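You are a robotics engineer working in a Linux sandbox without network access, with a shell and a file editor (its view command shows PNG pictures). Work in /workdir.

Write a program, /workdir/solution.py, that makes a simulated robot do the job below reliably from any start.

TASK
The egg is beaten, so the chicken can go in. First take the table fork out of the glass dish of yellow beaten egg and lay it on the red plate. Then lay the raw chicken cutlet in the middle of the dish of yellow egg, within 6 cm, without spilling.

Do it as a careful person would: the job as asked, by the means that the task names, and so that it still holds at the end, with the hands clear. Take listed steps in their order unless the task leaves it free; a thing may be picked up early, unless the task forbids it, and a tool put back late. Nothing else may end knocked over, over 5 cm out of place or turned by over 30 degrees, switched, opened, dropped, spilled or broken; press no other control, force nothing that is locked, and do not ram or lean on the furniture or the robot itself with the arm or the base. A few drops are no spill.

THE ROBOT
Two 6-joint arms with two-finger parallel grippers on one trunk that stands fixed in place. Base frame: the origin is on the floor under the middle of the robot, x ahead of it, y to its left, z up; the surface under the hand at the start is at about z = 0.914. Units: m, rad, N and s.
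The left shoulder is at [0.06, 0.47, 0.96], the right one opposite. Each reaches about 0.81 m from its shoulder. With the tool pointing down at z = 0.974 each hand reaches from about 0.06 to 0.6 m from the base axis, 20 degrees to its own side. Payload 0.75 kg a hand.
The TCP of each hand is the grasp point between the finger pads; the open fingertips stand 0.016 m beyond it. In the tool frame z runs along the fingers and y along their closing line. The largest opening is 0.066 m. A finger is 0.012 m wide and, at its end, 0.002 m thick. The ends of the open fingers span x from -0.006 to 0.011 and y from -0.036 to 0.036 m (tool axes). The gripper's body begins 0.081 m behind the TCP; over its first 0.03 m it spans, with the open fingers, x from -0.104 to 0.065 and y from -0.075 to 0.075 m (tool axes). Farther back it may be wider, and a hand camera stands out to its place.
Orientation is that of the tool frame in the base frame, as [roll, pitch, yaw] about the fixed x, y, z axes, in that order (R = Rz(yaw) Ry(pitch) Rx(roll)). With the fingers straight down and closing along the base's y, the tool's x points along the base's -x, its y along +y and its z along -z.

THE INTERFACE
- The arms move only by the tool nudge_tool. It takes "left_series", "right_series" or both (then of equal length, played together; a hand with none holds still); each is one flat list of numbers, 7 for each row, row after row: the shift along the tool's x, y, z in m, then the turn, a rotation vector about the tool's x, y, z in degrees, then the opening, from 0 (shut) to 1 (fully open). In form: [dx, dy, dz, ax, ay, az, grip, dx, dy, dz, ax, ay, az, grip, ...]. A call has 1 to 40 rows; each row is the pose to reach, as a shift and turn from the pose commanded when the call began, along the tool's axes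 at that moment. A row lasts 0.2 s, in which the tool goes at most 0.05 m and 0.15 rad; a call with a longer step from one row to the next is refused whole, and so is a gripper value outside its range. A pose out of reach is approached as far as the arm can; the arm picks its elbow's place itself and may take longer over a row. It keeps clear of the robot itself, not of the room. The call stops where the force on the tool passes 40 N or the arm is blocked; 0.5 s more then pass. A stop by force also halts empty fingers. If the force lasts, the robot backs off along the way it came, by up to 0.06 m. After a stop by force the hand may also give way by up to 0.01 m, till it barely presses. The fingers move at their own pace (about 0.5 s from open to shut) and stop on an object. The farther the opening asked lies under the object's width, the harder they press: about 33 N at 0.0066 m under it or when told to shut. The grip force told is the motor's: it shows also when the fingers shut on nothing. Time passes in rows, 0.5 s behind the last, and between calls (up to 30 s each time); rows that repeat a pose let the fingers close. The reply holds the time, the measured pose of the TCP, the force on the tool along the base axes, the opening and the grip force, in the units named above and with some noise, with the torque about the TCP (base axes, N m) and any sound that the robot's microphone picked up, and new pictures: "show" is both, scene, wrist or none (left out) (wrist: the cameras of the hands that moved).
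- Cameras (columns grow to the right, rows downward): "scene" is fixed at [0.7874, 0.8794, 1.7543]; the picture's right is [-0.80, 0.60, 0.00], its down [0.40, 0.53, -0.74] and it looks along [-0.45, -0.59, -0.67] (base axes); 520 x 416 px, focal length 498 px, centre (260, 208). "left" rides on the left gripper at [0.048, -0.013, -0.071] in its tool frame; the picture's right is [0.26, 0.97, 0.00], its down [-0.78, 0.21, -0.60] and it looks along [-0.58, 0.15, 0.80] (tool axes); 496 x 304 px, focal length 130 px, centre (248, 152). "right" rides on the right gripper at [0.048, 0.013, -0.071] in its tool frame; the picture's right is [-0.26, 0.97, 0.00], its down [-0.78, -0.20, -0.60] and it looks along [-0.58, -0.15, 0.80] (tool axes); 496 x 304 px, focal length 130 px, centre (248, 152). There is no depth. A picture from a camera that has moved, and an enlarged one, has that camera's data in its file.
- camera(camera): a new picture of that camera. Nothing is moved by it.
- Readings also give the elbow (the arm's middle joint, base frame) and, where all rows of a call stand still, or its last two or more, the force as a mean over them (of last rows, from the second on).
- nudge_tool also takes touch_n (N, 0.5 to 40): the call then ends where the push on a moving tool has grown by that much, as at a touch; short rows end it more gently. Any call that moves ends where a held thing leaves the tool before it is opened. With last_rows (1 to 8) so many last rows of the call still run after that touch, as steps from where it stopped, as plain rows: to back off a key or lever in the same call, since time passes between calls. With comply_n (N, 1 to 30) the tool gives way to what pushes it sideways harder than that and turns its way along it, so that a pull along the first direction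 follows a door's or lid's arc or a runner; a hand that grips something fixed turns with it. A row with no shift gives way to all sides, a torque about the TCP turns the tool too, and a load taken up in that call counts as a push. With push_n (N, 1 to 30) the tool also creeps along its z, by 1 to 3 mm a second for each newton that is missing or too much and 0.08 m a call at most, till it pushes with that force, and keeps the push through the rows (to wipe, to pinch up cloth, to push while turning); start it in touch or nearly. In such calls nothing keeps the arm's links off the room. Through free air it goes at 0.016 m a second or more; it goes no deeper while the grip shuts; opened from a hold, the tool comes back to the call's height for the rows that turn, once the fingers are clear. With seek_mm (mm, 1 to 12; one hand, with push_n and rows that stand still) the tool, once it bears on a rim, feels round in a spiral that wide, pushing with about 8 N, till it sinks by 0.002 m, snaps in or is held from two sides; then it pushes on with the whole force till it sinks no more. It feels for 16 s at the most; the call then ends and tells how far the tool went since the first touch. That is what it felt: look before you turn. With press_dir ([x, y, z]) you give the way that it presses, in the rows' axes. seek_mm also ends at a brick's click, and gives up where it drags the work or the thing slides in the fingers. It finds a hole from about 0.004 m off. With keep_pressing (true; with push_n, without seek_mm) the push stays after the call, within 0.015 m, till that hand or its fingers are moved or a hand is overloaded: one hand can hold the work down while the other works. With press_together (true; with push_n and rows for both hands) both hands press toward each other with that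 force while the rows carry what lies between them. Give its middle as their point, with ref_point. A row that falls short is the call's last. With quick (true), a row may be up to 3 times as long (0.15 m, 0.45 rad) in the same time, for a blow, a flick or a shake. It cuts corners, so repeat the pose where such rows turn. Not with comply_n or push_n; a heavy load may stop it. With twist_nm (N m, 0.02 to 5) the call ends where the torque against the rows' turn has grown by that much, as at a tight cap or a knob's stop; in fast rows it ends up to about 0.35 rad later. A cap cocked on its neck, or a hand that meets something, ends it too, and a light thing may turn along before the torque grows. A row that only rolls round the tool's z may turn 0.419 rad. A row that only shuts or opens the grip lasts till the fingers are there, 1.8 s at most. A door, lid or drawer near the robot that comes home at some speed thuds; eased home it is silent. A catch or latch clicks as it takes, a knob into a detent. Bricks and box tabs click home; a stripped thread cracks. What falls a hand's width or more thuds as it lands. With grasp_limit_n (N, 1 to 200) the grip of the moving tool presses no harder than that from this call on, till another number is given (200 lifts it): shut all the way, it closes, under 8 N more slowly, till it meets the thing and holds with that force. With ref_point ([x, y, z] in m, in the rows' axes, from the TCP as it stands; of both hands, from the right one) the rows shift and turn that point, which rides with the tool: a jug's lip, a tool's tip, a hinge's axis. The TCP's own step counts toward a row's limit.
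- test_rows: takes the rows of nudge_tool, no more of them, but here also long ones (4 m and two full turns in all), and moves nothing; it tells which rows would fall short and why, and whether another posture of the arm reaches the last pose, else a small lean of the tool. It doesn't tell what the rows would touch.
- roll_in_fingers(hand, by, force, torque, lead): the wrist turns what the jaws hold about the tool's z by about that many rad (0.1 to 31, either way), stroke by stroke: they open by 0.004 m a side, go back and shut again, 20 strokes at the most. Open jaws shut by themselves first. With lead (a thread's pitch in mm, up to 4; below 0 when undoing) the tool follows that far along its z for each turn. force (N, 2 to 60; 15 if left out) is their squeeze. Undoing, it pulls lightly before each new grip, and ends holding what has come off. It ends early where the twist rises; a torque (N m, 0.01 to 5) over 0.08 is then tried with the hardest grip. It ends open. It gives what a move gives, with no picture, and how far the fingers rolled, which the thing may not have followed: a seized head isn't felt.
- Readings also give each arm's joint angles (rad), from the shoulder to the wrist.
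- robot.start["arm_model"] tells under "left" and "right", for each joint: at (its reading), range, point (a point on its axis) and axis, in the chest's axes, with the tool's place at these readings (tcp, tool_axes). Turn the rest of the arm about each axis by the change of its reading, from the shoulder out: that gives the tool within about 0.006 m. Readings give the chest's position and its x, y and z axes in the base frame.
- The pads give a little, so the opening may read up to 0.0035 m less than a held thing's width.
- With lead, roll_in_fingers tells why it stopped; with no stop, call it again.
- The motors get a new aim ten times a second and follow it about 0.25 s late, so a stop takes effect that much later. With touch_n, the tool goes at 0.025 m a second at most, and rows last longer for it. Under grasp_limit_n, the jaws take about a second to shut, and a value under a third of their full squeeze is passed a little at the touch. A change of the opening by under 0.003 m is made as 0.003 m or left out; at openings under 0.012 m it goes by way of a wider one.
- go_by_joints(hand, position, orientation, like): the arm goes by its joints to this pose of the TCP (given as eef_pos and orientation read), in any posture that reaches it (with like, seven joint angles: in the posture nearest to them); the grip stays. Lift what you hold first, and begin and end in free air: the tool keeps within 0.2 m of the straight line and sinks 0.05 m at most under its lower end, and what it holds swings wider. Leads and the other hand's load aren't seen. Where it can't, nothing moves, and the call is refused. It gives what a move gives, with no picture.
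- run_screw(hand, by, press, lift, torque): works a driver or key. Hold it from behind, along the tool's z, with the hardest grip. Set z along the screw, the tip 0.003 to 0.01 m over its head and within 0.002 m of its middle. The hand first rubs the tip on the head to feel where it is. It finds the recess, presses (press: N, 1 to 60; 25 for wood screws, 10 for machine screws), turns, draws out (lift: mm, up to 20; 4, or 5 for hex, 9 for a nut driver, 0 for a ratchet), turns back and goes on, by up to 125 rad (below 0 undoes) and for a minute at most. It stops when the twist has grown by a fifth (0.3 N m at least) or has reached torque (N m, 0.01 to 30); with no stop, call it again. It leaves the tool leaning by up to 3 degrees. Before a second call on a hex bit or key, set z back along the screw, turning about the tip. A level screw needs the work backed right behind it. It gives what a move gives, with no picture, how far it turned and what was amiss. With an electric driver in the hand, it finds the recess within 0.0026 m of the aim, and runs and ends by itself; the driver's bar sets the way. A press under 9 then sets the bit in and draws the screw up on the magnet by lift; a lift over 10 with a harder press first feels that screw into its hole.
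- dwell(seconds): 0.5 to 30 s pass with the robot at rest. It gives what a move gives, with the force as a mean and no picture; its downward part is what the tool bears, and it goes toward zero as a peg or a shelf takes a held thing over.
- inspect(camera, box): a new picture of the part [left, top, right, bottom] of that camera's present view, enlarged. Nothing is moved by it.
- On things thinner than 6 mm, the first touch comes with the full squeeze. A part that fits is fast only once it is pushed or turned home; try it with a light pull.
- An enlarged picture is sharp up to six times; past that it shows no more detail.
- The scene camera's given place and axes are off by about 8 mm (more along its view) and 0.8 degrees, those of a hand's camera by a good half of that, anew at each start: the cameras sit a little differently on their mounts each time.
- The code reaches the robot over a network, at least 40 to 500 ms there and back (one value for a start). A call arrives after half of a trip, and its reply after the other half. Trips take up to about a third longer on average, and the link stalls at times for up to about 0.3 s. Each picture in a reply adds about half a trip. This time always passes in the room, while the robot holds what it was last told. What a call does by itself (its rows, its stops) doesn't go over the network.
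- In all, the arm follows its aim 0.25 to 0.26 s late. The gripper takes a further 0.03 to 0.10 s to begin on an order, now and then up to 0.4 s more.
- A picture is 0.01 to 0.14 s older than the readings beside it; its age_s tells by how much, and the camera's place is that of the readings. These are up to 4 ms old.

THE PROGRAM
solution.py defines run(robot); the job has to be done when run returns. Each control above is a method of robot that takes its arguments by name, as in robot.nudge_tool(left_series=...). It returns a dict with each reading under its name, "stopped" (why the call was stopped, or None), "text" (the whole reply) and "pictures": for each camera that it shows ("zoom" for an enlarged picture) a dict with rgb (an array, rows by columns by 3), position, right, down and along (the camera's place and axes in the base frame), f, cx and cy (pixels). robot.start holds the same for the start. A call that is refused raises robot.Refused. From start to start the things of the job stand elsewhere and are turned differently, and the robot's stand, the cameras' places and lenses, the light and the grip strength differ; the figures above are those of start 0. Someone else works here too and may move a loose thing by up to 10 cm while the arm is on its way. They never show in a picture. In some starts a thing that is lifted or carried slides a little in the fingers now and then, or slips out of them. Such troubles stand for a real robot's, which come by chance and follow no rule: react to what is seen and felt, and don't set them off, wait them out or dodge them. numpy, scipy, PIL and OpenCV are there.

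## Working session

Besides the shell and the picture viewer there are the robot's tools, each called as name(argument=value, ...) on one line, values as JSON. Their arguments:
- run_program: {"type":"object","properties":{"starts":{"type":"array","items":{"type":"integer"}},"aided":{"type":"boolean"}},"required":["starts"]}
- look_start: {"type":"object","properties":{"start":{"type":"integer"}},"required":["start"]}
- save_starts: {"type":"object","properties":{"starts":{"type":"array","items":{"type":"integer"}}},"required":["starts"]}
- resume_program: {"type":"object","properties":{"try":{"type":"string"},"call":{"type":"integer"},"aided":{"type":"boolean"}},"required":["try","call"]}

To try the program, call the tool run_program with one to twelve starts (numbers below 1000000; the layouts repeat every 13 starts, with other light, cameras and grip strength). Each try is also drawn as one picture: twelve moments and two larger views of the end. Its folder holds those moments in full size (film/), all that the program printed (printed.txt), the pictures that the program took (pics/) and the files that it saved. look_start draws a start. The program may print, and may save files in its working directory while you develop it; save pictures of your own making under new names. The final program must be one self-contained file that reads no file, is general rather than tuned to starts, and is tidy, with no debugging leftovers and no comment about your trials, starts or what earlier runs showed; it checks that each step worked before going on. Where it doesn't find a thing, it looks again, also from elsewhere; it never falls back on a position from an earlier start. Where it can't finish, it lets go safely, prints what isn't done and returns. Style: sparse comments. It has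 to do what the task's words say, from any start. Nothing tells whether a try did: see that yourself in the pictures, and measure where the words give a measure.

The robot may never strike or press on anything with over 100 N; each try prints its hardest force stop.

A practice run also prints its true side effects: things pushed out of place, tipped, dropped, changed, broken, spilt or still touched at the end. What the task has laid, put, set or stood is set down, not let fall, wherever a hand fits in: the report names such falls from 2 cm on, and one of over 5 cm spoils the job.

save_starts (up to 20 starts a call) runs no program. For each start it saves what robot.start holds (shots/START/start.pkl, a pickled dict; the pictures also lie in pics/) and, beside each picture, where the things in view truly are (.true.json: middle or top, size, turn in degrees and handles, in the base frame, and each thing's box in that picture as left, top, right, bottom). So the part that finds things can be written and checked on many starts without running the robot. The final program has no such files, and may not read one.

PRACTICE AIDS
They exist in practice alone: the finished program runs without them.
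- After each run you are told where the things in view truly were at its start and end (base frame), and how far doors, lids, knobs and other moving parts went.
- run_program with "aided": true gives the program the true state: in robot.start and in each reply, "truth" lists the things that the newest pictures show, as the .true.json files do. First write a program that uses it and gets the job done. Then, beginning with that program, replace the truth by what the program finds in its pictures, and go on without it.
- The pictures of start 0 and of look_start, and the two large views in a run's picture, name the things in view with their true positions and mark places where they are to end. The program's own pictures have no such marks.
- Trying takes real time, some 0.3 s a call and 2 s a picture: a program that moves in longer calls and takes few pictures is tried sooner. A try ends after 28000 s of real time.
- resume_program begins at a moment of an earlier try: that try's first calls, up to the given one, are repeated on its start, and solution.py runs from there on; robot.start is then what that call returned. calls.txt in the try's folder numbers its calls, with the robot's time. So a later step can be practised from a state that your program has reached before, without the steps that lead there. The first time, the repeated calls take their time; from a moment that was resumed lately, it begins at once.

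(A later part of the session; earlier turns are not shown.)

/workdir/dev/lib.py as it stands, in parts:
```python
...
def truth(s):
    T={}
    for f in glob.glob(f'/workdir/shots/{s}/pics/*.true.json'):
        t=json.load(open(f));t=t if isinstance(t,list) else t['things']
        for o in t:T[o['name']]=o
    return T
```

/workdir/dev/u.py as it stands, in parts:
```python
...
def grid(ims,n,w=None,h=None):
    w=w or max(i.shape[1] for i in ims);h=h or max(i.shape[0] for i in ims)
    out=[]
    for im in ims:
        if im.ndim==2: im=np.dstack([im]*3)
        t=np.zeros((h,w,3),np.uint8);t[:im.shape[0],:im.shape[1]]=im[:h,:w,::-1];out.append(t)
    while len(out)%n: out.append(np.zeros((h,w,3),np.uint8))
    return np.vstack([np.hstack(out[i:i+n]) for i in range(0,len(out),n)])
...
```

```bash
cd /workdir; cat dev/p5_job.py; cat dev/hooks.py; cat dev/lib.py; cat dev/u.py; cat dev/show.py
```

```text
class Job:
    """Looks, moves and checks, step by step."""

    SWEEP = [np.array([x, y]) for y in (0.08, 0.27, -0.11, 0.46, -0.3) for x in (0.36, 0.55)]

    def __init__(self, robot):
        self.robot, self.readings = robot, dict(robot.start)
        self.scene = View(robot.start["pictures"]["scene"])
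        self.scene_shift = np.zeros(3)
        self.arms = [Arm(robot, self.readings, side) for side in ("left", "right")]
        self.counter = Counter()
        self.load = {}
        self.fork_done = self.cutlet_done = self.cutlet_laid = False

    def travel(self, arm, tcp, axes, pace=0.04, within=0.012):
        for other in self.arms:
            if other is not arm:
                self.park(other)
        arm.play(find_way(self.counter, arm, (tcp, axes), pace, self.load.get(arm)))
        arm.move(tcp, axes, within=within, tries=1)

    def park(self, arm):
        home = at(arm.shoulder + [0.17, 0, 0], PARK_HEIGHT)
        if np.linalg.norm(arm.tcp - home) > 0.04:
            above = arm.within_reach(at(arm.tcp, PARK_HEIGHT), arm.axes), arm.axes
            arm.play(arm.route(arm.pose, above, 0.048) + arm.route(above, (home, facing(0)), 0.048))

    def scene_view(self, points=None):
        if points is None:
            view = View(self.robot.camera(camera="scene")["pictures"]["scene"])
        else:
            box = zoom_box(self.scene, points - self.scene_shift)
            view = View(self.robot.inspect(camera="scene", box=box)["pictures"]["zoom"])
        view.place = view.place + self.scene_shift
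        return view

    def hand_view(self, spot, radius, arm=None):
        """A view from above by the hand that gets there best."""
        arm = arm or min(self.arms, key=lambda a: apart(a.shoulder, spot) - 0.15 * (a is self.arms[0]))
        yaw = bearing(at(spot, 0) - arm.shoulder)
        tcp = arm.within_reach(at(spot, 1.14) - 0.03 * level(yaw), facing(yaw))
        for other in self.arms:
            if other is not arm:
                self.park(other)
        above = at(arm.tcp, max(arm.tcp[2], 1.08)), arm.axes
        arm.play(arm.route(arm.pose, above, 0.048) + arm.route(above, (tcp, facing(yaw)), 0.048))
        return arm.look(ring(spot, radius, 0.94))

    def views(self, near, radius):
        """Spots with a view of each: the expected one first, then the whole counter from several places."""
        for spots in ([near], self.SWEEP):
            for arm in self.arms:
                self.park(arm)
            for spot in spots:
                yield spot, self.scene_view(ring(spot, radius, 0.95))
            for spot in spots:
                yield spot, self.hand_view(spot, radius)

    def survey(self):
        """Finds the dish and the plate, and the cutlet if it shows, from afar."""
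        for arm in self.arms:
            self.park(arm)
        view, found = self.scene_view(), {}
        others = self.views(WORK_AREA.mean(0), 0.3)
        while True:
            for name, colour, disc in (("dish", view.yellow, EGG), ("plate", view.red, PLATE)):
                rough = None if name in found else spot_disc(view, colour, disc)
                fit = rough is not None and fit_disc(view, colour, rough, disc, view.place, [0.002, 0.002, 0.008])
                if fit:
                    found[name] = fit[0]
            if len(found) == 2:
                break
            _, view = next(others, (None, None))
            if view is None:
                raise Trouble("the dish of egg and the red plate were not both found")
        counter = self.counter
        counter.dish, counter.plate = found["dish"], found["plate"]
        counter.left_end = min(counter.left_end, counter.dish[1] + BOTTLE_GAP)
        outline = find_cutlet(view, WORK_AREA.mean(0), 0.5, counter.dish, counter.plate)
        if outline is not None:
            counter.cutlet = middle_of(outline)
        dbg(self, 'survey') #D

    def sight(self, arm, view, name):
        """Finds the dish or the plate in a hand's view, also where it has been moved to. None if it isn't seen."""
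        colour, disc = (view.yellow, EGG) if name == "dish" else (view.red, PLATE)
        centre = arm.level_on(view, colour, getattr(self.counter, name), disc)
        if centre is None:
            rough = spot_disc(view, colour, disc)
            centre = None if rough is None else arm.level_on(view, colour, rough, disc)
        if centre is not None:
            setattr(self.counter, name, centre)
        dbg(self, f'sight {name} {centre is not None}', arm) #D
        return centre

    def get_bearings(self):
        """Learns how the left hand truly stands, and puts the scene camera's picture in line with it."""
        self.survey()
        arm, counter = self.arms[0], self.counter
        before = counter.dish
        if self.sight(arm, self.hand_view(before, 0.17, arm), "dish") is not None:
            shift = counter.dish - before
            if np.linalg.norm(shift) < 0.035:
                self.scene_shift[:2] += shift
                counter.plate = counter.plate + shift

    def find_fork(self):
        counter = self.counter
        near = counter.dish if counter.fork is None else counter.fork[:2]
        for spot, view in self.views(near, 0.22):
            pose, match = search_fork(view, spot, 0.135, counter.dish, counter.plate)
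            dbg(self, f'find_fork {pose} {match:.2f}') #D
            if match > FORK_MATCH:
                counter.fork = pose
                return
        raise Trouble("the fork was not found")

    def sight_fork(self, arm):
        """Finds the fork again from close by."""
        counter, fork = self.counter, self.counter.fork
        view = arm.look(np.vstack([on_fork(fork, fork_line([-0.11, 0.11], side)) for side in (-4, 4)]))
        for name, reach in (("dish", 0.16), ("plate", 0.1)):
            if apart(fork, getattr(counter, name)) < reach:
                self.sight(arm, view, name)
        pose, match = search_fork(view, fork, 0.03, counter.dish, counter.plate, fork[3] + np.arange(-0.3, 0.3, 0.04))
        dbg(self, f'sight_fork {pose} {match:.2f}', arm) #D
        if match < FORK_MATCH:
            raise Trouble("the fork is no longer where it was")
        counter.fork = pose

    def take_fork(self):
        counter, choice, arm = self.counter, None, None
        for _ in range(5):
            plan = ForkPlan(counter, self.arms)
            choice, (tcp, axes) = plan.pick(counter.fork, choice)
            if arm is self.arms[choice[0]] and apart(arm.tcp, tcp) < 0.025 and angle_between(arm.axes, axes) < 0.2:
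                break
            arm = self.arms[choice[0]]
            if not arm.levelled:
                self.sight(arm, self.hand_view(counter.plate, 0.13, arm), "plate")
            dbg(self, f'plan {arm.side} {plan.total:.1f} s {plan.places[choice[1]][0]:.3f} beta {math.degrees(math.asin(plan.axes[choice[1]][0,2])):.0f} flip {choice[1]%2}') #D
            arm.grip = 1.0
            self.travel(arm, tcp + 0.045 * UP, axes)
            self.sight_fork(arm)
        else:
            raise Trouble("the fork's place stays unsure")
        arm.grip = (FORK_OPENING + 0.008) / FULL_OPENING
        arm.move(tcp + 0.02 * UP, axes, pace=0.015, within=0.003, tries=2)
        arm.move(tcp, axes, pace=0.008, within=0.0025, tries=2)
        arm.look(on_fork(counter.fork, fork_line([-0.11, 0.11]))) #D
        dbg(self, f'at grasp {tcp} {arm.tcp}', arm) #D
        upright = fork_axes(counter.fork * [1, 1, 1, 1, 1, 0])
        place, axes = upright.T @ (tcp - counter.fork[:3]), upright.T @ axes
        arm.set_grip(0, 200, rows=4)
        dbg(self, f'shut {arm.opening}', arm) #D
        if not 0.002 < arm.opening < 0.022:
            raise Trouble("the fingers missed the fork")
        self.load[arm] = (fork_line(np.linspace(-0.1, 0.1, 9)) - place) @ axes
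        lowest = placed(*arm.pose, self.load[arm])[:, 2].min()
        arm.move(arm.tcp + max(DISH_TOP + 0.016 - lowest, 0.03) * UP, pace=0.02, within=0.01, tries=1)
        return arm, place, axes

    def lay_fork(self, arm, place, grasp):
        counter, seen = self.counter, False
        for _ in range(5):
            pose, (tcp, axes) = ForkPlan(counter, self.arms).lay(arm, place, grasp)
            if seen and apart(arm.tcp, tcp) < 0.03 and angle_between(arm.axes, axes) < 0.3:
                break
            name = min(("dish", "plate"), key=lambda thing: apart(pose, getattr(counter, thing)))
            dbg(self, f'lay {name} {pose}') #D
            self.travel(arm, tcp + (0.065 if name == "dish" else 0.045) * UP, axes, pace=0.03)
            centre = getattr(counter, name)
            seen = self.sight(arm, arm.look(ring(centre, 0.16, 0.94)), name) is not None
            if not seen:
                self.glance(name)
                seen = True
        arm.move(tcp + 0.02 * UP, axes, pace=0.015, within=0.004, tries=1)
        arm.move(tcp, axes, pace=0.008, within=0.003, tries=1)
        self.scene_view(ring(pose, 0.13, 0.95)) #D
        dbg(self, f'at lay {tcp} {arm.tcp}', arm) #D
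        if arm.opening < 0.002:
            raise Trouble("the fork has slipped out")
        counter.fork = pose
        self.release(arm, FORK_OPENING)

    def glance(self, name):
        """Finds the dish or the plate with the scene camera, past the arm."""
        view = self.scene_view()
        colour, disc = (view.yellow, EGG) if name == "dish" else (view.red, PLATE)
        rough = spot_disc(view, colour, disc)
        fit = rough is not None and fit_disc(view, colour, rough, disc, view.place, [0.002, 0.002, 0.008])
        if fit:
            setattr(self.counter, name, fit[0])
        dbg(self, f'glance {name} {bool(fit)}') #D

    def release(self, arm, width):
        for share in (0.25, 0.6, 1.0):
            arm.set_grip(arm.opening + share * max(width - arm.opening, 0))
        self.load.pop(arm, None)
        arm.move(arm.tcp + 0.07 * UP, pace=0.02, within=0.02, tries=1)
        arm.grip = 1.0

    def recover(self):
        """Sets down what a hand still holds, opens both and draws them back."""
        for arm in self.arms:
            if arm in self.load and arm.opening > 0.002:
                points = np.vstack([self.load[arm], hand_points(arm.opening)[0]])
                drop = self.counter.headroom(placed(*arm.pose, points), 0.003)
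                with contextlib.suppress(Trouble):
                    arm.move(arm.tcp - max(drop - 0.003, 0) * UP, pace=0.012, within=0.004, tries=1)
            if arm.grip < 1:
                self.release(arm, FULL_OPENING)
            self.park(arm)

    def fork_to_plate(self):
        self.find_fork()
        self.fork_done = apart(self.counter.fork, self.counter.plate) < 0.055
        if not self.fork_done:
            arm, place, axes = self.take_fork()
            try:
                self.lay_fork(arm, place, axes)
            except Trouble:
                self.counter.fork[:2] = placed(*arm.pose, self.load.get(arm, np.zeros((1, 3)))).mean(0)[:2]
                raise

    def find_cutlet(self):
        counter = self.counter
        for spot, view in self.views(self.SWEEP[0] if counter.cutlet is None else counter.cutlet, 0.2):
            outline = find_cutlet(view, spot, 0.15, counter.dish, counter.plate)
            if outline is not None:
                counter.cutlet = middle_of(outline)
                dbg(self, 'find_cutlet') #D
                return outline
        raise Trouble("the cutlet was not found")

    def take_cutlet(self, arm, outline):
        counter, seen = self.counter, False
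        for _ in range(5):
            cost, (tcp, axes) = cutlet_grasp(counter, arm, outline)
            dbg(self, f'cutlet plan {cost:.1f} {np.degrees(np.r_[split_turn(axes)])}') #D
            if cost > 30:
                raise Trouble("the cutlet is out of reach")
            if seen and apart(arm.tcp, tcp) < 0.025 and angle_between(arm.axes, axes) < 0.3:
                break
            arm.grip = 1.0
            self.travel(arm, tcp + 0.045 * UP, axes)
            view = arm.look(ring(counter.cutlet, 0.08, TOP))
            outline, seen = find_cutlet(view, counter.cutlet, 0.06, counter.dish, counter.plate), True
            if outline is None:
                raise Trouble("the cutlet is no longer where it was")
            counter.cutlet = middle_of(outline)
            dbg(self, 'sight_cutlet', arm) #D
        else:
            raise Trouble("the cutlet's place stays unsure")
        arm.move(tcp + 0.022 * UP, axes, pace=0.015, within=0.003, tries=2)
        arm.move(tcp, axes, pace=0.006, within=0.002, tries=1)
        arm.look(ring(counter.cutlet, 0.06, TOP)) #D
        dbg(self, f'at cutlet {tcp} {arm.tcp}', arm) #D
        arm.set_grip(0, CUTLET_FORCE, rows=8)
        self.load[arm] = (ring(counter.cutlet, 0.04, counter.ground(tcp) - 0.003, 8) - arm.tcp) @ arm.axes
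        arm.move(at(arm.tcp, DISH_TOP + 0.035), pace=0.012, within=0.01, tries=1)
        dbg(self, f'lifted {arm.opening}', arm) #D
        if not 0.006 < arm.opening < 0.058:
            raise Trouble("the fingers missed the cutlet")

    def lay_cutlet(self, arm):
        counter = self.counter
        yaw = bearing(at(counter.dish, 0) - arm.shoulder)
        lean = min(math.acos(-arm.axes[2, 2]), 0.35)
        axes = facing(yaw + np.clip(wrap(split_turn(arm.axes)[0] - yaw), -1, 1), lean)
        for _ in range(4):
            before = counter.dish
            self.travel(arm, at(before, DISH_TOP + 0.04) - axes[:, 2] * FINGER_TIP, axes, pace=0.03)
            if self.sight(arm, arm.look(ring(before, 0.2, 0.93)), "dish") is None:
                self.glance("dish")
            if apart(before, counter.dish) < 0.03:
                break
        tcp = at(counter.dish, DISH_SHAPE[1][0] + 0.004 + 0.012 * lean) - axes[:, 2] * FINGER_TIP
        arm.move(tcp + 0.025 * UP, axes, pace=0.015, within=0.005, tries=1)
        arm.move(tcp, axes, pace=0.006, within=0.003, tries=1)
        self.scene_view(ring(counter.dish, 0.13, 0.95)) #D
        dbg(self, f'at egg {tcp} {arm.tcp} {arm.opening}', arm) #D
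        counter.cutlet = counter.dish
        self.release(arm, FULL_OPENING)

    def cutlet_to_egg(self):
        outline, arm = self.find_cutlet(), self.arms[0]
        self.cutlet_done = apart(self.counter.cutlet, self.counter.dish) < 0.04
        if not self.cutlet_done:
            self.take_cutlet(arm, outline)
            self.lay_cutlet(arm)

    def do(self):
        """Works at the first thing not yet seen to be done, till both are."""
        self.get_bearings()
        for _ in range(9):
            try:
                if not self.fork_done:
                    self.fork_to_plate()
                elif not self.cutlet_done:
                    self.cutlet_to_egg()
                else:
                    return
            except (Trouble, self.robot.Refused) as trouble:
                print(f"Trying again: {trouble}")
                self.recover()
                self.survey()


def run(robot):
    job = Job(robot)
    try:
        job.do()
    except (Trouble, robot.Refused) as trouble:
        print(f"Stopped: {trouble}")
    with contextlib.suppress(Trouble, robot.Refused):
        job.recover()
    if not job.fork_done:
        print("Not done: the fork is not known to lie on the red plate.")
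    if not job.cutlet_done:
        print("Not done: the cutlet is not known to lie in the middle of the egg.")


# ---- development hooks ----
import pickle as _pk
np.set_printoptions(precision=4, suppress=True, linewidth=200)
_LOG = []
_TRUTH = {}
class _Spy:
    def __init__(s, r):
        s.r = r; s.start = r.start; s.Refused = r.Refused; s.n = 0; s.note(r.start)
    def note(s, d):
        t = d.get('truth')
        if t:
            for o in (t if isinstance(t, list) else t['things']): _TRUTH[o['name'].split()[-1] if 'corn' not in o['name'] and 'crumb' not in o['name'] else 'x'] = o
    def __getattr__(s, name):
        def f(**k):
            d = getattr(s.r, name)(**k); s.n += 1; s.note(d)
            _LOG.append((s.n, name, k, {a: b for a, b in d.items() if a != 'text'}))
            if name == 'nudge_tool' and (_VERBOSE==2 or d['stopped']):
                h = 'left' if 'left_series' in k else 'right'
                print(file=open('dbg.txt','a'), *(f'  [{s.n}]', h[0], len(k[h + '_series']) // 7, d[h + '_eef_pos'], d[h + '_force'], d[h + '_opening'], d[h + '_grasp_force'], d['stopped'] or '', [l for l in d['text'].split('\n') if 'sound' in l or 'heard' in l] or ''))
            return d
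        return f
_VERBOSE = False
_run = run
def run(robot):
    try: _run(_Spy(robot))
    finally: _pk.dump(_LOG, open('log.pkl', 'wb'))

def dbg(job, text, arm=None):
    c = job.counter; n = job.robot.n; out = f'[{n} {job.readings["time_s"]:.0f}s] {text}'
    def e(name, v, k=2):
        t = _TRUTH.get(name)
        if v is None: return ''
        return f' {name}' + (f'_err {((v[:k] - t["centre"][:k]) * 1000).round()}' if t else f' {v[:k].round(3)}')
    w = text.split()[0]
    if w in ('survey',): out += e('dish', c.dish) + e('plate', c.plate) + e('cutlet', c.cutlet)
    if w in ('sight', 'glance'): name = text.split()[1]; out += e(name, getattr(c, name))
    if w == 'sight': out += f' tilt {Rotation.from_matrix(arm.tilt).as_rotvec(degrees=True).round(1)[:2]} rise {arm.rise*1000:.1f} mm {arm.mount_match:.2f}'
    if 'cutlet' in w and w != 'cutlet': out += e('cutlet', c.cutlet)
    t = _TRUTH.get('fork')
    if t and ('fork' in w or w in ('shut', 'at')): out += f' | fork {t["centre"]} {math.radians(t["yaw"]):.3f} {t["tilt"]}'
    if w == 'at': out += f' F {job.readings[arm.side + "_force"]}'
    open('dbg.txt','a').write(out+'\n')
    _LOG.append((n, 'dbg', dict(text=text, dish=c.dish, plate=c.plate, fork=None if c.fork is None else c.fork.copy(), cutlet=c.cutlet, shift=job.scene_shift.copy(), arms=[(a.tilt, a.rise, a.mount) for a in job.arms]), {}))
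import sys;sys.path.insert(0,'/workdir/dev')
from u import *
import glob,time
_VERBOSE=False
for f in ('p1_base','p2_vision','p3_arm','p4_plan'): exec(compile(open(f'/workdir/dev/{f}.py').read(),f,'exec'))
def truth(s):
    T={}
    for f in glob.glob(f'/workdir/shots/{s}/pics/*.true.json'):
        t=json.load(open(f));t=t if isinstance(t,list) else t['things']
        for o in t:T[o['name']]=o
    return T
import numpy as np, cv2, pickle, json
from scipy.spatial.transform import Rotation as Ro
from scipy.optimize import least_squares
np.set_printoptions(precision=4,suppress=True,linewidth=200)
def grid(ims,n,w=None,h=None):
    w=w or max(i.shape[1] for i in ims);h=h or max(i.shape[0] for i in ims)
    out=[]
    for im in ims:
        if im.ndim==2: im=np.dstack([im]*3)
        t=np.zeros((h,w,3),np.uint8);t[:im.shape[0],:im.shape[1]]=im[:h,:w,::-1];out.append(t)
    while len(out)%n: out.append(np.zeros((h,w,3),np.uint8))
    return np.vstack([np.hstack(out[i:i+n]) for i in range(0,len(out),n)])
class Cam:
    def __init__(s,c):
        s.p=np.array(c['position'],float);s.R=np.array([c['right'],c['down'],c['along']]).T;s.f=c['f'];s.c=np.array([c['cx'],c['cy']]);s.rgb=c['rgb']
    def moved(s,x):
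        import copy;o=copy.copy(s);o.p=s.p+x[:3];o.R=Ro.from_rotvec(x[3:6]).as_matrix()@s.R;return o
    def proj(s,P):
        q=(np.asarray(P)-s.p)@s.R;return q[...,:2]/q[...,2:]*s.f+s.c-0.5
    def ray(s,uv):
        q=(np.asarray(uv,float)+0.5-s.c)/s.f;q=np.concatenate([q,np.ones(q.shape[:-1]+(1,))],-1);return q@s.R.T
    def onz(s,uv,z):
        r=s.ray(uv);return s.p+r*((z-s.p[2])/r[...,2:])
def circ(c,r,z,n=180):
    a=np.linspace(0,2*np.pi,n,endpoint=False);return np.stack([c[0]+r*np.cos(a),c[1]+r*np.sin(a),np.full(n,z)],1)
def dots(im,uv,col):
    for u,v in uv:
        if 0<=u<im.shape[1]-1 and 0<=v<im.shape[0]-1: im[int(round(v)),int(round(u))]=col
from scipy.ndimage import map_coordinates
def yellow(rgb):
    f=rgb.astype(np.float32)+4;return (np.minimum(f[...,0],f[...,1]*1.15)-f[...,2])/f.max(-1)
def red(rgb):
    f=rgb.astype(np.float32)+4;return (f[...,0]-np.maximum(f[...,1],f[...,2]))/f.max(-1)
def edges(F,uv,n,w,thr,valid=None):
    t=np.arange(-w,w+.01,.5)
    P=uv[:,None]+t[None,:,None]*n[:,None]
    ins=((P>=1)&(P<np.array(F.shape[::-1])-2)).all(-1)
    v=map_coordinates(F,[P[...,1],P[...,0]],order=1,mode='nearest')
    g=np.zeros_like(v);g[:,2:-2]=v[:,:-4]-v[:,4:]
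    g[~ins]=0
    k=g.argmax(1).clip(1,len(t)-2);i=np.arange(len(uv))
    a,b,c=g[i,k-1],g[i,k],g[i,k+1]
    d=t[k]+.25*(a-c)/np.minimum(a-2*b+c,-1e-6)
    ok=b>thr
    Q=uv+d[:,None]*n
    if valid is not None:
        for o in (-4,0,4):
            q=Q+o*n;ok&=map_coordinates(valid.astype(np.uint8),[q[:,1],q[:,0]],order=0,mode='constant')>0
    return Q,ok
def cn(cam,c,r,z,n=180):
    uv=cam.proj(circ(c,r,z,n));t=np.roll(uv,-1,0)-np.roll(uv,1,0);nn=np.stack([t[:,1],-t[:,0]],1);nn/=np.linalg.norm(nn,axis=1)[:,None]
    o=cam.proj(circ(c,r*1.01,z,n))-uv;return uv,nn*np.sign((o*nn).sum(1))[:,None]
def scatter(x,y,title,w=260,h=200,c=None):
    im=np.full((h,w,3),255,np.uint8);mx=np.abs(x).max()*1.1;my=np.abs(y).max()*1.1
    cv2.line(im,(w//2,0),(w//2,h),(200,200,200));cv2.line(im,(0,h//2),(w,h//2),(200,200,200));cv2.rectangle(im,(0,0),(w-1,h-1),(0,0,0))
    for i,(a,b) in enumerate(zip(x,y)):
        t=i/len(x) if c is None else c[i]
        cv2.circle(im,(int(w/2+a/mx*w/2),int(h/2-b/my*h/2)),2,(int(255*t),0,int(255*(1-t))),-1)
    cv2.putText(im,f'{title} x{mx:.3f} y{my:.2f}',(3,12),0,.4,(0,0,0));return im
import sys;sys.path.insert(0,'dev')
from u import *
import glob
r=sys.argv[1].split(':');run=glob.glob(f'runs/{int(r[0]):03d}_start{r[1] if len(r)>1 else "*"}')[0]
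n=int(sys.argv[2]);sc=float(sys.argv[3]);sel=[int(a) for a in sys.argv[4:]]
L=pickle.load(open(run+'/log.pkl','rb'));ims=[]
for k,name,a,d in L:
    if sel and not(k in sel and sel[0]>0 or (sel[0]<0 and -sel[0]<=k<=(sel[1] if len(sel)>1 else 9999))): continue
    for c,p in (d.get('pictures') or {}).items():
        im=cv2.resize(p['rgb'],None,fx=sc,fy=sc,interpolation=cv2.INTER_AREA);cv2.putText(im,f"{k} {a.get('camera','')}",(3,14),0,.5,(0,255,0),1);ims.append(im)
cv2.imwrite('view/a.png',grid(ims,n))
```

```bash
cd /workdir; ls runs shots; ls runs/010_start1 runs/010_start1/pics | head -80; nproc; free -g; cat start0/pics/000_scene.json | head -30; python3 - <<'E'
exec(open('/workdir/dev/lib.py').read())
T=truth(0)
for k,v in T.items(): print(k,{a:b for a,b in v.items() if a not in('name',)})
E
```

```text
runs:
002_start7
003_start7
004_start7
005_start2
005_start4
005_start7
006_start4
007_start7
008_start7
009_start7
010_start0
010_start1
010_start2
010_start3
010_start4
010_start5
011_start7

shots:
0
1
10
11
12
2
3
4
5
6
7
9
runs/010_start1:
calls.txt
film
film.png
log.pkl
pics
printed.txt
solution.py

runs/010_start1/pics:
000_left.json
000_left.png
000_right.json
000_right.png
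000_scene.json
000_scene.png
003_scene.json
003_scene.png
005_zoom.json
005_zoom.png
008_zoom.json
008_zoom.png
010_zoom.json
010_zoom.png
013_zoom.json
013_zoom.png
018_zoom.json
018_zoom.png
023_zoom.json
023_zoom.png
024_scene.json
024_scene.png
027_zoom.json
027_zoom.png
035_zoom.json
035_zoom.png
038_zoom.json
038_zoom.png
040_zoom.json
040_zoom.png
045_zoom.json
045_zoom.png
051_zoom.json
051_zoom.png
052_scene.json
052_scene.png
055_zoom.json
055_zoom.png
063_zoom.json
063_zoom.png
066_zoom.json
066_zoom.png
068_zoom.json
068_zoom.png
073_zoom.json
073_zoom.png
078_zoom.json
078_zoom.png
081_zoom.json
081_zoom.png
089_zoom.json
089_zoom.png
092_zoom.json
092_zoom.png
094_zoom.json
094_zoom.png
100_zoom.json
100_zoom.png
105_zoom.json
105_zoom.png
106_scene.json
106_scene.png
109_zoom.json
109_zoom.png
116_zoom.json
116_zoom.png
119_zoom.json
119_zoom.png
121_zoom.json
121_zoom.png
2
               total        used        free      shared  buff/cache   available
Mem:               3           0           3           0           0           3
Swap:              0           0           0
{"position": [0.7874, 0.8794, 1.7543], "right": [-0.7975, 0.6033, 0.0], "down": [0.4025, 0.5321, -0.7449], "along": [-0.4494, -0.5941, -0.6672], "f": 498.5, "cx": 260.0, "cy": 208.0, "age_s": 0.105}table fork {'centre': [0.438, 0.202, 0.963], 'size': [0.202, 0.025, 0.017], 'yaw': 165.0, 'tilt': 21, 'foot_top_z': [0.919, 1.006]}
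red side plate {'centre': [0.49, -0.17, 0.928], 'size': [0.18, 0.18, 0.029], 'yaw': -107.0, 'tilt': 0, 'foot_top_z': [0.914, 0.943]}
chicken cutlet {'centre': [0.357, -0.05, 0.921], 'corners': [[0.378, -0.085, 0.919], [0.392, -0.041, 0.92], [0.341, -0.017, 0.919], [0.34, -0.083, 0.921]], 'top_z': 0.932}
egg pie dish {'centre': [0.367, 0.265, 0.94], 'size': [0.276, 0.276, 0.052], 'yaw': -161.0, 'tilt': 0, 'foot_top_z': [0.914, 0.966], 'box': [0, 50, 34, 154]}
lid {'centre': [0.354, 0.626, 1.109], 'size': [0.034, 0.034, 0.022], 'yaw': -90.0, 'tilt': 0, 'foot_top_z': [1.098, 1.12]}
olive oil bottle {'centre': [0.354, 0.626, 1.015], 'size': [0.072, 0.072, 0.203], 'yaw': -90.0, 'tilt': 0, 'foot_top_z': [0.914, 1.117], 'box': [109, 92, 203, 134]}
nozzle cap {'centre': [0.395, 0.56, 1.041], 'size': [0.04, 0.039, 0.046], 'yaw': -80.0, 'tilt': 0, 'foot_top_z': [1.018, 1.064]}
oil squeeze bottle {'centre': [0.336, 0.552, 1.0], 'size': [0.058, 0.058, 0.172], 'yaw': -80.0, 'tilt': 0, 'foot_top_z': [0.914, 1.085], 'box': [8, 75, 161, 131]}
vinegar squeeze bottle {'centre': [0.395, 0.56, 0.972], 'size': [0.05, 0.05, 0.116], 'yaw': -80.0, 'tilt': 0, 'foot_top_z': [0.914, 1.03]}
cayenne jar lid {'centre': [0.559, 0.516, 1.014], 'size': [0.048, 0.048, 0.018], 'yaw': -38.0, 'tilt': 0, 'foot_top_z': [1.005, 1.022]}
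cayenne pepper jar {'centre': [0.559, 0.516, 0.966], 'size': [0.047, 0.047, 0.105], 'yaw': -38.0, 'tilt': 0, 'foot_top_z': [0.914, 1.019], 'box': [132, 177, 149, 195]}
```

View /workdir/start0/pics/000_scene.png

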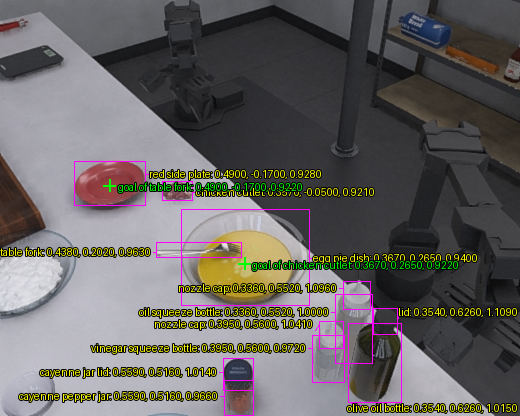

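```bash
cd /workdir; cat > /tmp/coll.py <<'E'
exec(open('/workdir/dev/lib.py').read())
items=[]
for run in sorted(glob.glob('runs/009*')+glob.glob('runs/010*')+glob.glob('runs/011*')):
    L=pickle.load(open(run+'/log.pkl','rb'))
    last=None
    for n,name,a,d in L:
        if name in('inspect','camera'): last=(n,a,d)
        if name=='dbg' and a['text'].split()[0] in('find_fork','sight_fork','at'):
            t=last[2].get('truth'); t=t if isinstance(t,list) or t is None else t['things']
            f=[o for o in (t or []) if 'fork' in o['name']]
            print(run[5:],last[0],last[1].get('camera'),a['text'][:70],f[0]['centre'] if f else None,f[0]['yaw'] if f else None,f[0]['tilt'] if f else None)
E
python3 /tmp/coll.py | cut -c1-150 | awk 'NR%1==0' | head -130
```

```text
009_start7 7 scene find_fork [ 0.3492  0.2991  0.96    0.8941  0.3647 -0.0199] 0.67 [0.354, 0.284, 0.963] 49.0 21
009_start7 9 left sight_fork [0.3593 0.2964 0.9592 0.9055 0.3337 0.1649] 0.67 [0.354, 0.284, 0.963] 49.0 21
009_start7 12 left at grasp [0.3102 0.235  0.9889] [0.31   0.2349 0.989 ] [0.354, 0.284, 0.963] 49.0 21
009_start7 19 scene at lay [0.4459 0.0601 0.9543] [0.446  0.0604 0.9521] [0.508, 0.014, 0.949] -33.0 5
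009_start7 25 scene find_fork [0.5098 0.0279 0.9431 5.7426 0.0849 0.0929] 0.65 [0.508, 0.014, 0.947] -33.0 3
009_start7 32 left at cutlet [0.357  0.0564 0.9316] [0.3568 0.0567 0.9353] [0.508, 0.014, 0.947] -33.0 3
009_start7 39 scene at egg [0.4392 0.3253 0.9409] [0.4407 0.3251 0.9403] 0.0244 [0.508, 0.014, 0.947] -33.0 3
010_start0 7 scene find_fork [0.437  0.1959 0.9612 2.9034 0.3574 0.1611] 0.69 [0.438, 0.202, 0.963] 165.0 21
010_start0 9 left sight_fork [ 0.4383  0.1999  0.9614  2.9075  0.3617 -0.035 ] 0.50 [0.438, 0.202, 0.963] 165.0 21
010_start0 14 left at grasp [0.5094 0.1831 0.9925] [0.5092 0.182  0.9876] [0.438, 0.202, 0.963] 165.0 21
010_start0 25 scene at lay [0.2001 0.2612 0.9932] [0.2016 0.2612 0.9931] [0.285, 0.263, 0.964] -2.0 21
010_start0 31 scene find_fork [ 0.3177  0.259   0.9516 -0.0205  0.2705 -0.0644] 0.64 [0.319, 0.263, 0.953] -1.0 15
010_start0 33 left sight_fork [ 0.3143  0.2649  0.9522  0.0019  0.2652 -0.0928] 0.66 [0.319, 0.263, 0.953] -1.0 15
010_start0 37 left at grasp [0.2319 0.2644 0.9814] [0.2323 0.2642 0.9797] [0.319, 0.263, 0.953] -1.0 15
010_start0 45 scene find_fork [ 0.3198  0.2424  0.9551  0.1103  0.2909 -0.0768] 0.66 [0.319, 0.243, 0.954] 7.0 15
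010_start0 47 left sight_fork [ 0.3092  0.2428  0.9505  0.1508  0.2855 -0.071 ] 0.65 [0.319, 0.243, 0.954] 7.0 15
010_start0 50 left at grasp [0.2289 0.2302 0.9821] [0.2289 0.2301 0.9809] [0.319, 0.243, 0.954] 7.0 15
010_start0 58 scene at lay [ 0.4322 -0.0665  0.9595] [ 0.4326 -0.0668  0.9617] [0.476, -0.148, 0.949] -61.0 1
010_start0 64 scene find_fork [ 0.4738 -0.1522  0.9462  5.2591  0.0084 -0.0368] 0.64 [0.476, -0.147, 0.948] -60.0 1
010_start0 70 left at cutlet [ 0.3484 -0.0448  0.9316] [ 0.3484 -0.0449  0.9362] [0.476, -0.147, 0.948] -60.0 1
010_start0 77 scene at egg [0.3642 0.2665 0.9422] [0.3641 0.2665 0.9436] 0.027 [0.476, -0.147, 0.948] -60.0 1
010_start1 7 scene find_fork [0.4315 0.2271 0.9548 1.378  0.4071 3.154 ] 0.43 [0.412, 0.394, 0.963] -92.0 21
010_start1 9 left find_fork [ 0.418   0.3928  0.9607  4.675   0.3592 -0.0391] 0.67 [0.412, 0.394, 0.963] -92.0 21
010_start1 11 left sight_fork [0.4095 0.3926 0.9605 4.6482 0.3563 0.0702] 0.61 [0.412, 0.394, 0.963] -92.0 21
010_start1 15 left at grasp [0.4146 0.4676 0.9919] [0.4157 0.4682 0.9927] [0.412, 0.394, 0.963] -92.0 21
010_start1 23 scene at lay [0.4267 0.0913 0.9551] [0.4272 0.0921 0.9527] [0.476, 0.028, 0.949] -49.0 5
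010_start1 29 scene find_fork [0.4647 0.0623 0.943  5.4871 0.1391 0.059 ] 0.71 [0.476, 0.028, 0.947] -49.0 2
010_start1 31 left sight_fork [0.4777 0.0296 0.9479 5.4088 0.046  0.0556] 0.64 [0.476, 0.028, 0.947] -49.0 2
010_start1 33 left sight_fork [0.4778 0.0308 0.9488 5.4053 0.0545 0.0347] 0.62 [0.476, 0.028, 0.947] -49.0 2
010_start1 37 left at grasp [0.4252 0.0943 0.9561] [0.4259 0.0929 0.9567] [0.476, 0.028, 0.947] -49.0 2
010_start1 46 scene at lay [0.426  0.0917 0.9547] [0.4262 0.092  0.9553] [0.477, 0.027, 0.949] -48.0 0
010_start1 52 scene find_fork [0.4659 0.0614 0.9426 5.5064 0.1497 0.0294] 0.72 [0.477, 0.028, 0.948] -48.0 2
010_start1 54 left sight_fork [ 0.4843  0.0205  0.9499  5.4193  0.0523 -0.0237] 0.54 [0.477, 0.028, 0.948] -48.0 2
010_start1 56 left sight_fork [0.4784 0.0309 0.9487 5.4198 0.0526 0.0203] 0.65 [0.477, 0.028, 0.948] -48.0 2
010_start1 60 left at grasp [0.4249 0.0936 0.9559] [0.4254 0.0928 0.9556] [0.477, 0.028, 0.948] -48.0 2
010_start1 67 scene at lay [0.4275 0.0927 0.9547] [0.4281 0.0942 0.9564] [0.478, 0.03, 0.95] -49.0 0
010_start1 73 scene find_fork [0.4656 0.063  0.9431 5.4834 0.1492 0.0297] 0.68 [0.477, 0.03, 0.947] -49.0 2
010_start1 75 left sight_fork [0.4792 0.03   0.9473 5.4084 0.052  0.0494] 0.52 [0.477, 0.03, 0.947] -49.0 2
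010_start1 77 left sight_fork [0.4788 0.0318 0.9466 5.4067 0.0394 0.0335] 0.60 [0.477, 0.03, 0.947] -49.0 2
010_start1 82 left at grasp [0.4261 0.0953 0.9527] [0.4244 0.0934 0.9534] [0.477, 0.03, 0.947] -49.0 2
010_start1 90 scene at lay [0.4249 0.0919 0.9547] [0.4243 0.0919 0.9526] [0.476, 0.028, 0.947] -48.0 2
010_start1 96 scene find_fork [0.4649 0.0606 0.9431 5.5142 0.1535 0.0253] 0.72 [0.476, 0.028, 0.947] -48.0 2
010_start1 98 left sight_fork [0.4771 0.0286 0.9477 5.4322 0.0341 0.0318] 0.61 [0.476, 0.028, 0.947] -48.0 2
010_start1 100 left sight_fork [0.4779 0.0299 0.9473 5.4319 0.0396 0.0376] 0.59 [0.476, 0.028, 0.947] -48.0 2
010_start1 105 left at grasp [0.4236 0.0921 0.9534] [0.4202 0.0894 0.9498] [0.476, 0.028, 0.947] -48.0 2
010_start1 112 scene at lay [0.4276 0.0926 0.9547] [0.4283 0.093  0.9549] [0.478, 0.029, 0.949] -49.0 3
010_start1 118 scene find_fork [0.4662 0.0627 0.9434 5.4978 0.1521 0.048 ] 0.68 [0.477, 0.03, 0.947] -49.0 2
010_start1 120 left sight_fork [ 0.4792  0.0305  0.9478  5.4137  0.0426 -0.0144] 0.55 [0.477, 0.03, 0.947] -49.0 2
010_start1 122 left sight_fork [0.4792 0.0317 0.9459 5.4184 0.0261 0.0421] 0.58 [0.477, 0.03, 0.947] -49.0 2
010_start1 125 left at grasp [0.4258 0.0947 0.9509] [0.4247 0.093  0.9498] [0.477, 0.03, 0.947] -49.0 2
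010_start1 132 scene at lay [0.4277 0.0926 0.9547] [0.4247 0.0886 0.9561] [0.475, 0.023, 0.952] -50.0 6
010_start1 138 scene find_fork [ 0.4622  0.0565  0.9423  5.4613  0.1457 -0.0188] 0.67 [0.473, 0.023, 0.948] -50.0 3
010_start1 140 left sight_fork [0.4761 0.0225 0.9478 5.3839 0.0392 0.0162] 0.55 [0.473, 0.023, 0.948] -50.0 3
010_start1 142 left sight_fork [0.4779 0.0211 0.9487 5.3782 0.0618 0.0326] 0.65 [0.473, 0.023, 0.948] -50.0 3
010_start1 146 left at grasp [0.4271 0.086  0.9567] [0.4269 0.0847 0.9582] [0.473, 0.023, 0.948] -50.0 3
010_start1 156 scene find_fork [0.4569 0.057  0.9444 5.4354 0.164  0.0071] 0.66 [0.467, 0.027, 0.947] -52.0 4
010_start1 158 left sight_fork [0.4696 0.0281 0.9467 5.3648 0.0589 0.0087] 0.60 [0.467, 0.027, 0.947] -52.0 4
010_start1 160 left sight_fork [0.4697 0.0288 0.9473 5.3629 0.0591 0.004 ] 0.59 [0.467, 0.027, 0.947] -52.0 4
010_start1 165 left at grasp [0.4198 0.0944 0.9551] [0.4083 0.0849 0.9533] [0.466, 0.027, 0.947] -50.0 3
010_start1 173 scene at lay [0.4278 0.0924 0.9547] [0.4279 0.0907 0.9544] [0.478, 0.028, 0.95] -49.0 10
010_start1 179 scene find_fork [0.4654 0.061  0.9431 5.5    0.1497 0.037 ] 0.71 [0.476, 0.027, 0.948] -49.0 2
010_start1 181 left sight_fork [ 0.4789  0.0283  0.9476  5.4143  0.0364 -0.0148] 0.55 [0.476, 0.027, 0.948] -49.0 2
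010_start1 183 left sight_fork [0.4788 0.0295 0.948  5.4142 0.0533 0.0059] 0.58 [0.476, 0.027, 0.948] -49.0 2
010_start1 188 left at grasp [0.4256 0.0925 0.9553] [0.4179 0.0844 0.9549] [0.476, 0.027, 0.948] -48.0 2
010_start1 196 scene at lay [0.4253 0.0915 0.9547] [0.4167 0.0844 0.9548] [0.466, 0.021, 0.948] -48.0 1
010_start2 7 scene find_fork [0.3959 0.246  0.9633 2.5708 0.3693 0.1902] 0.65 [0.399, 0.265, 0.963] 146.0 21
010_start2 9 left sight_fork [0.4046 0.2582 0.9545 2.4856 0.4014 3.0613] 0.56 [0.399, 0.265, 0.963] 146.0 21
010_start2 13 left at grasp [0.4609 0.2144 0.998 ] [0.4608 0.2149 0.9991] [0.399, 0.265, 0.963] 146.0 21
010_start2 21 scene at lay [0.3834 0.0171 0.9641] [0.3836 0.0184 0.959 ] [0.465, -0.012, 0.955] -26.0 10
010_start2 28 scene find_fork [ 0.4547 -0.0328  0.9456  5.8222  0.0124 -0.0112] 0.61 [0.464, -0.012, 0.947] -28.0 2
010_start2 36 left at cutlet [0.3464 0.0376 0.9316] [0.3485 0.0356 0.9404] [0.464, -0.012, 0.947] -28.0 2
010_start2 43 scene at egg [0.3557 0.3356 0.9409] [0.3569 0.3338 0.9408] 0.0202 [0.466, -0.001, 0.947] -35.0 5
010_start3 7 scene find_fork [0.3683 0.382  0.9656 5.3173 0.4107 0.0439] 0.67 [0.39, 0.37, 0.963] -53.0 21
010_start3 9 left sight_fork [0.3905 0.3731 0.9624 5.3636 0.3508 0.1476] 0.71 [0.39, 0.37, 0.963] -53.0 21
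010_start3 12 left at grasp [0.3779 0.3904 0.9818] [0.3796 0.3903 0.9826] [0.39, 0.37, 0.963] -53.0 21
010_start3 22 scene find_fork [ 0.5235  0.2412  0.9678  5.0821 -0.432   0.0311] 0.45 [0.395, 0.257, 0.923] -34.0 175
010_start3 24 left find_fork [ 0.5421  0.1824  0.918   3.9963 -0.0804  3.1143] 0.41 [0.395, 0.257, 0.923] -34.0 175
010_start3 26 scene find_fork [0.3148 0.1695 0.9619 2.9287 0.4177 0.0003] 0.46 [0.395, 0.257, 0.923] -34.0 175
010_start3 27 scene find_fork [ 0.5082  0.2165  0.9646  0.4268 -0.3981  0.0189] 0.41 [0.395, 0.257, 0.923] -34.0 175
010_start3 28 scene find_fork [ 0.3153  0.1692  0.9619  2.929   0.4232 -0.0174] 0.47 [0.395, 0.257, 0.923] -34.0 175
010_start3 29 scene find_fork [ 0.5234  0.2396  0.9682  5.0606 -0.4298  0.0218] 0.42 [0.395, 0.257, 0.923] -34.0 175
010_start3 30 scene find_fork [ 0.3964 -0.0207  0.9348  5.2749 -0.1501 -0.1334] 0.26 [0.395, 0.257, 0.923] -34.0 175
010_start3 31 scene find_fork [ 0.6354 -0.1866  0.9183  4.793  -0.0678  3.0738] 0.39 [0.395, 0.257, 0.923] -34.0 175
010_start3 32 scene find_fork [ 0.229   0.4133  0.9214  0.6605 -0.0084  0.0551] 0.40 [0.395, 0.257, 0.923] -34.0 175
010_start3 33 scene find_fork [ 0.5084  0.3369  0.9682  5.1264 -0.0964  3.2448] 0.40 [0.395, 0.257, 0.923] -34.0 175
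010_start3 34 scene find_fork [ 0.2472 -0.3765  0.9208  2.6868  0.0006  0.0125] 0.31 [0.395, 0.257, 0.923] -34.0 175
010_start3 35 scene find_fork [ 0.6345 -0.2075  0.9185  4.7271 -0.0817  3.281 ] 0.43 [0.395, 0.257, 0.923] -34.0 175
010_start3 37 left find_fork [ 0.2302  0.0483  0.9205  1.6274  0.0077 -0.1831] 0.46 [0.395, 0.257, 0.923] -34.0 175
010_start3 39 left find_fork [ 0.5573  0.1981  0.9208  3.9768 -0.0049  0.0123] 0.40 [0.395, 0.257, 0.923] -34.0 175
010_start3 41 left find_fork [ 0.5003  0.2943  0.9617  4.5539  0.18   -0.0364] 0.42 [0.395, 0.257, 0.923] -34.0 175
010_start3 43 left find_fork [ 0.5701  0.2385  0.9204  1.5039 -0.0018 -0.0703] 0.41 [0.395, 0.257, 0.923] -34.0 175
010_start3 46 right find_fork [ 0.4953 -0.142   0.938   2.5535 -0.2713  3.199 ] 0.40 [0.395, 0.257, 0.923] -34.0 175
010_start3 48 right find_fork [ 0.6623 -0.1876  0.9183  4.7241 -0.0778  3.1621] 0.47 [0.395, 0.257, 0.923] -34.0 175
010_start3 51 left find_fork [0.4806 0.3948 0.965  6.0125 0.4547 0.0029] 0.36 [0.395, 0.257, 0.923] -34.0 175
010_start3 53 left find_fork [ 0.664   0.5539  0.9185  5.8859 -0.0725  3.0085] 0.42 [0.395, 0.257, 0.923] -34.0 175
010_start3 56 right find_fork [ 0.2096 -0.3     0.9207  1.6395 -0.0001 -0.0079] 0.34 [0.395, 0.257, 0.923] -34.0 175
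010_start3 58 right find_fork [ 0.6642 -0.2178  0.9184  4.7387 -0.0776  3.0752] 0.60 [0.395, 0.257, 0.923] -34.0 175
010_start3 61 scene find_fork [ 0.6346 -0.2032  0.9184  4.7346 -0.0833  3.2974] 0.43 [0.395, 0.257, 0.923] -34.0 175
010_start3 63 right find_fork [ 0.6656 -0.2358  0.918   4.7482 -0.0774  3.1233] 0.53 [0.395, 0.257, 0.923] -34.0 175
010_start3 66 scene find_fork [ 0.6358 -0.1809  0.9189  4.8001 -0.0707  3.0516] 0.40 [0.395, 0.257, 0.923] -34.0 175
010_start3 68 right find_fork [ 0.6686 -0.3308  0.9186  4.7264 -0.0826  3.047 ] 0.54 [0.395, 0.257, 0.923] -34.0 175
010_start3 71 scene find_fork [ 0.6347 -0.2193  0.9209  4.7846  0.0004 -0.0247] 0.43 [0.395, 0.257, 0.923] -34.0 175
010_start3 73 right find_fork [ 0.6708 -0.3705  0.9182  1.5969 -0.0763  3.1178] 0.54 [0.395, 0.257, 0.923] -34.0 175
010_start3 76 scene find_fork [ 0.6348 -0.2317  0.9208  4.7795  0.0049  0.0316] 0.43 [0.395, 0.257, 0.923] -34.0 175
010_start3 78 right find_fork [ 0.6719 -0.4305  0.9184  1.6083 -0.0713  3.2547] 0.51 [0.395, 0.257, 0.923] -34.0 175
010_start3 81 scene find_fork [ 0.6327 -0.275   0.9208  4.7203 -0.0026  0.1652] 0.41 [0.395, 0.257, 0.923] -34.0 175
010_start3 83 right find_fork [ 0.6742 -0.4811  0.9183  1.6041 -0.0766  3.2644] 0.52 [0.395, 0.257, 0.923] -34.0 175
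010_start3 86 scene find_fork [ 0.6474 -0.3292  0.9184  1.4989 -0.0752  3.2197] 0.29 [0.395, 0.257, 0.923] -34.0 175
010_start3 88 right find_fork [ 0.6756 -0.5419  0.9183  1.6076 -0.0781  3.2793] 0.54 [0.395, 0.257, 0.923] -34.0 175
010_start3 91 scene find_fork [ 0.6526 -0.6729  0.9207  0.      0.      0.    ] 0.25 [0.395, 0.257, 0.923] -34.0 175
010_start3 93 right find_fork [ 0.6749 -0.5233  0.9185  4.7228 -0.0799  3.0501] 0.51 [0.395, 0.257, 0.923] -34.0 175
010_start4 7 scene find_fork [0.317  0.2613 0.9565 6.0624 0.312  0.077 ] 0.65 [0.303, 0.27, 0.963] -10.0 21
010_start4 9 left sight_fork [0.3312 0.2644 0.9476 6.1093 0.3258 3.1688] 0.50 [0.303, 0.27, 0.963] -10.0 21
010_start4 14 left at grasp [0.2545 0.2778 0.9848] [0.2546 0.2772 0.9883] [0.378, 0.207, 0.927] -6.0 1
010_start4 22 scene find_fork [ 0.4132  0.3518  0.9498  5.6528 -0.3011  0.1389] 0.56 [0.381, 0.202, 0.927] -4.0 1
010_start4 24 scene find_fork [ 0.4199  0.3497  0.95    5.6331 -0.2925  0.1209] 0.54 [0.381, 0.202, 0.927] -4.0 1
010_start4 26 scene find_fork [ 0.4236  0.3486  0.9499  5.6022 -0.2989  0.0744] 0.56 [0.381, 0.202, 0.927] -4.0 1
010_start4 28 scene find_fork [ 0.4141  0.3516  0.9498  5.6533 -0.2964  0.1344] 0.58 [0.381, 0.202, 0.927] -4.0 1
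010_start4 30 scene find_fork [ 0.4143  0.3521  0.9494  5.6524 -0.2946  0.1297] 0.58 [0.381, 0.202, 0.927] -4.0 1
010_start4 32 scene find_fork [ 0.4144  0.3514  0.9498  5.6535 -0.2971  0.1413] 0.58 [0.381, 0.202, 0.927] -4.0 1
010_start4 34 scene find_fork [ 0.4139  0.3523  0.9492  5.6533 -0.2967  0.1324] 0.58 [0.381, 0.202, 0.927] -4.0 1
010_start4 36 scene find_fork [ 0.4141  0.352   0.9495  5.6517 -0.2981  0.139 ] 0.59 [0.381, 0.202, 0.927] -4.0 1
010_start5 7 scene find_fork [ 0.3503  0.2583  0.9682  4.7473 -0.1162  3.3124] 0.55 [0.524, 0.251, 0.963] 175.0 21
010_start5 9 left sight_fork [ 0.3079  0.2854  0.963   4.822  -0.0204  3.1357] 0.43 [0.524, 0.251, 0.963] 175.0 21
010_start5 12 scene find_fork [ 0.3506  0.2586  0.9687  4.7342 -0.0986  3.3383] 0.54 [0.524, 0.251, 0.963] 175.0 21
010_start5 14 left sight_fork [0.3296 0.2302 0.9572 4.4808 0.4848 3.1727] 0.39 [0.524, 0.251, 0.963] 175.0 21
010_start5 17 scene find_fork [ 0.3489  0.2508  0.9666  4.7335 -0.1001  3.3393] 0.51 [0.524, 0.251, 0.963] 175.0 21
010_start5 19 left sight_fork [0.3394 0.2136 0.9575 4.4113 0.4937 3.3508] 0.45 [0.524, 0.251, 0.963] 175.0 21
010_start5 22 scene find_fork [ 0.3491  0.251   0.9669  4.7264 -0.0913  3.3564] 0.53 [0.524, 0.251, 0.963] 175.0 21
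010_start5 24 left sight_fork [0.338  0.2171 0.9591 4.4655 0.484  3.3602] 0.44 [0.524, 0.251, 0.963] 175.0 21
```

```bash
cd /workdir; cat > /tmp/m.py <<'E'
import sys;sys.path.insert(0,'/workdir/dev')
from u import *
import glob
sel=sys.argv[3:];ims=[];sc=float(sys.argv[2])
cache={}
for s in sel:
    r,st,n=s.split(':');run=f'/workdir/runs/{int(r):03d}_start{st}'
    if run not in cache: cache={run:pickle.load(open(run+'/log.pkl','rb'))}
    for k,name,a,d in cache[run]:
        if k==int(n):
            for c,p in (d.get('pictures') or {}).items():
                im=cv2.resize(p['rgb'],None,fx=sc,fy=sc,interpolation=cv2.INTER_AREA);cv2.putText(im,s,(3,14),0,.5,(0,255,0),1);ims.append(im)
print([i.shape for i in ims])
cv2.imwrite('/workdir/view/a.png',grid(ims,int(sys.argv[1])))
E
cp /tmp/m.py dev/m.py; python3 dev/m.py 3 1 10:5:7 10:1:7 10:0:7 10:0:9 10:4:9 10:2:9 10:1:11 10:3:9 10:1:31
```

```text
[(416, 520, 3), (416, 520, 3), (416, 520, 3), (304, 496, 3), (304, 496, 3), (304, 496, 3), (304, 496, 3), (304, 496, 3), (304, 496, 3)]
```

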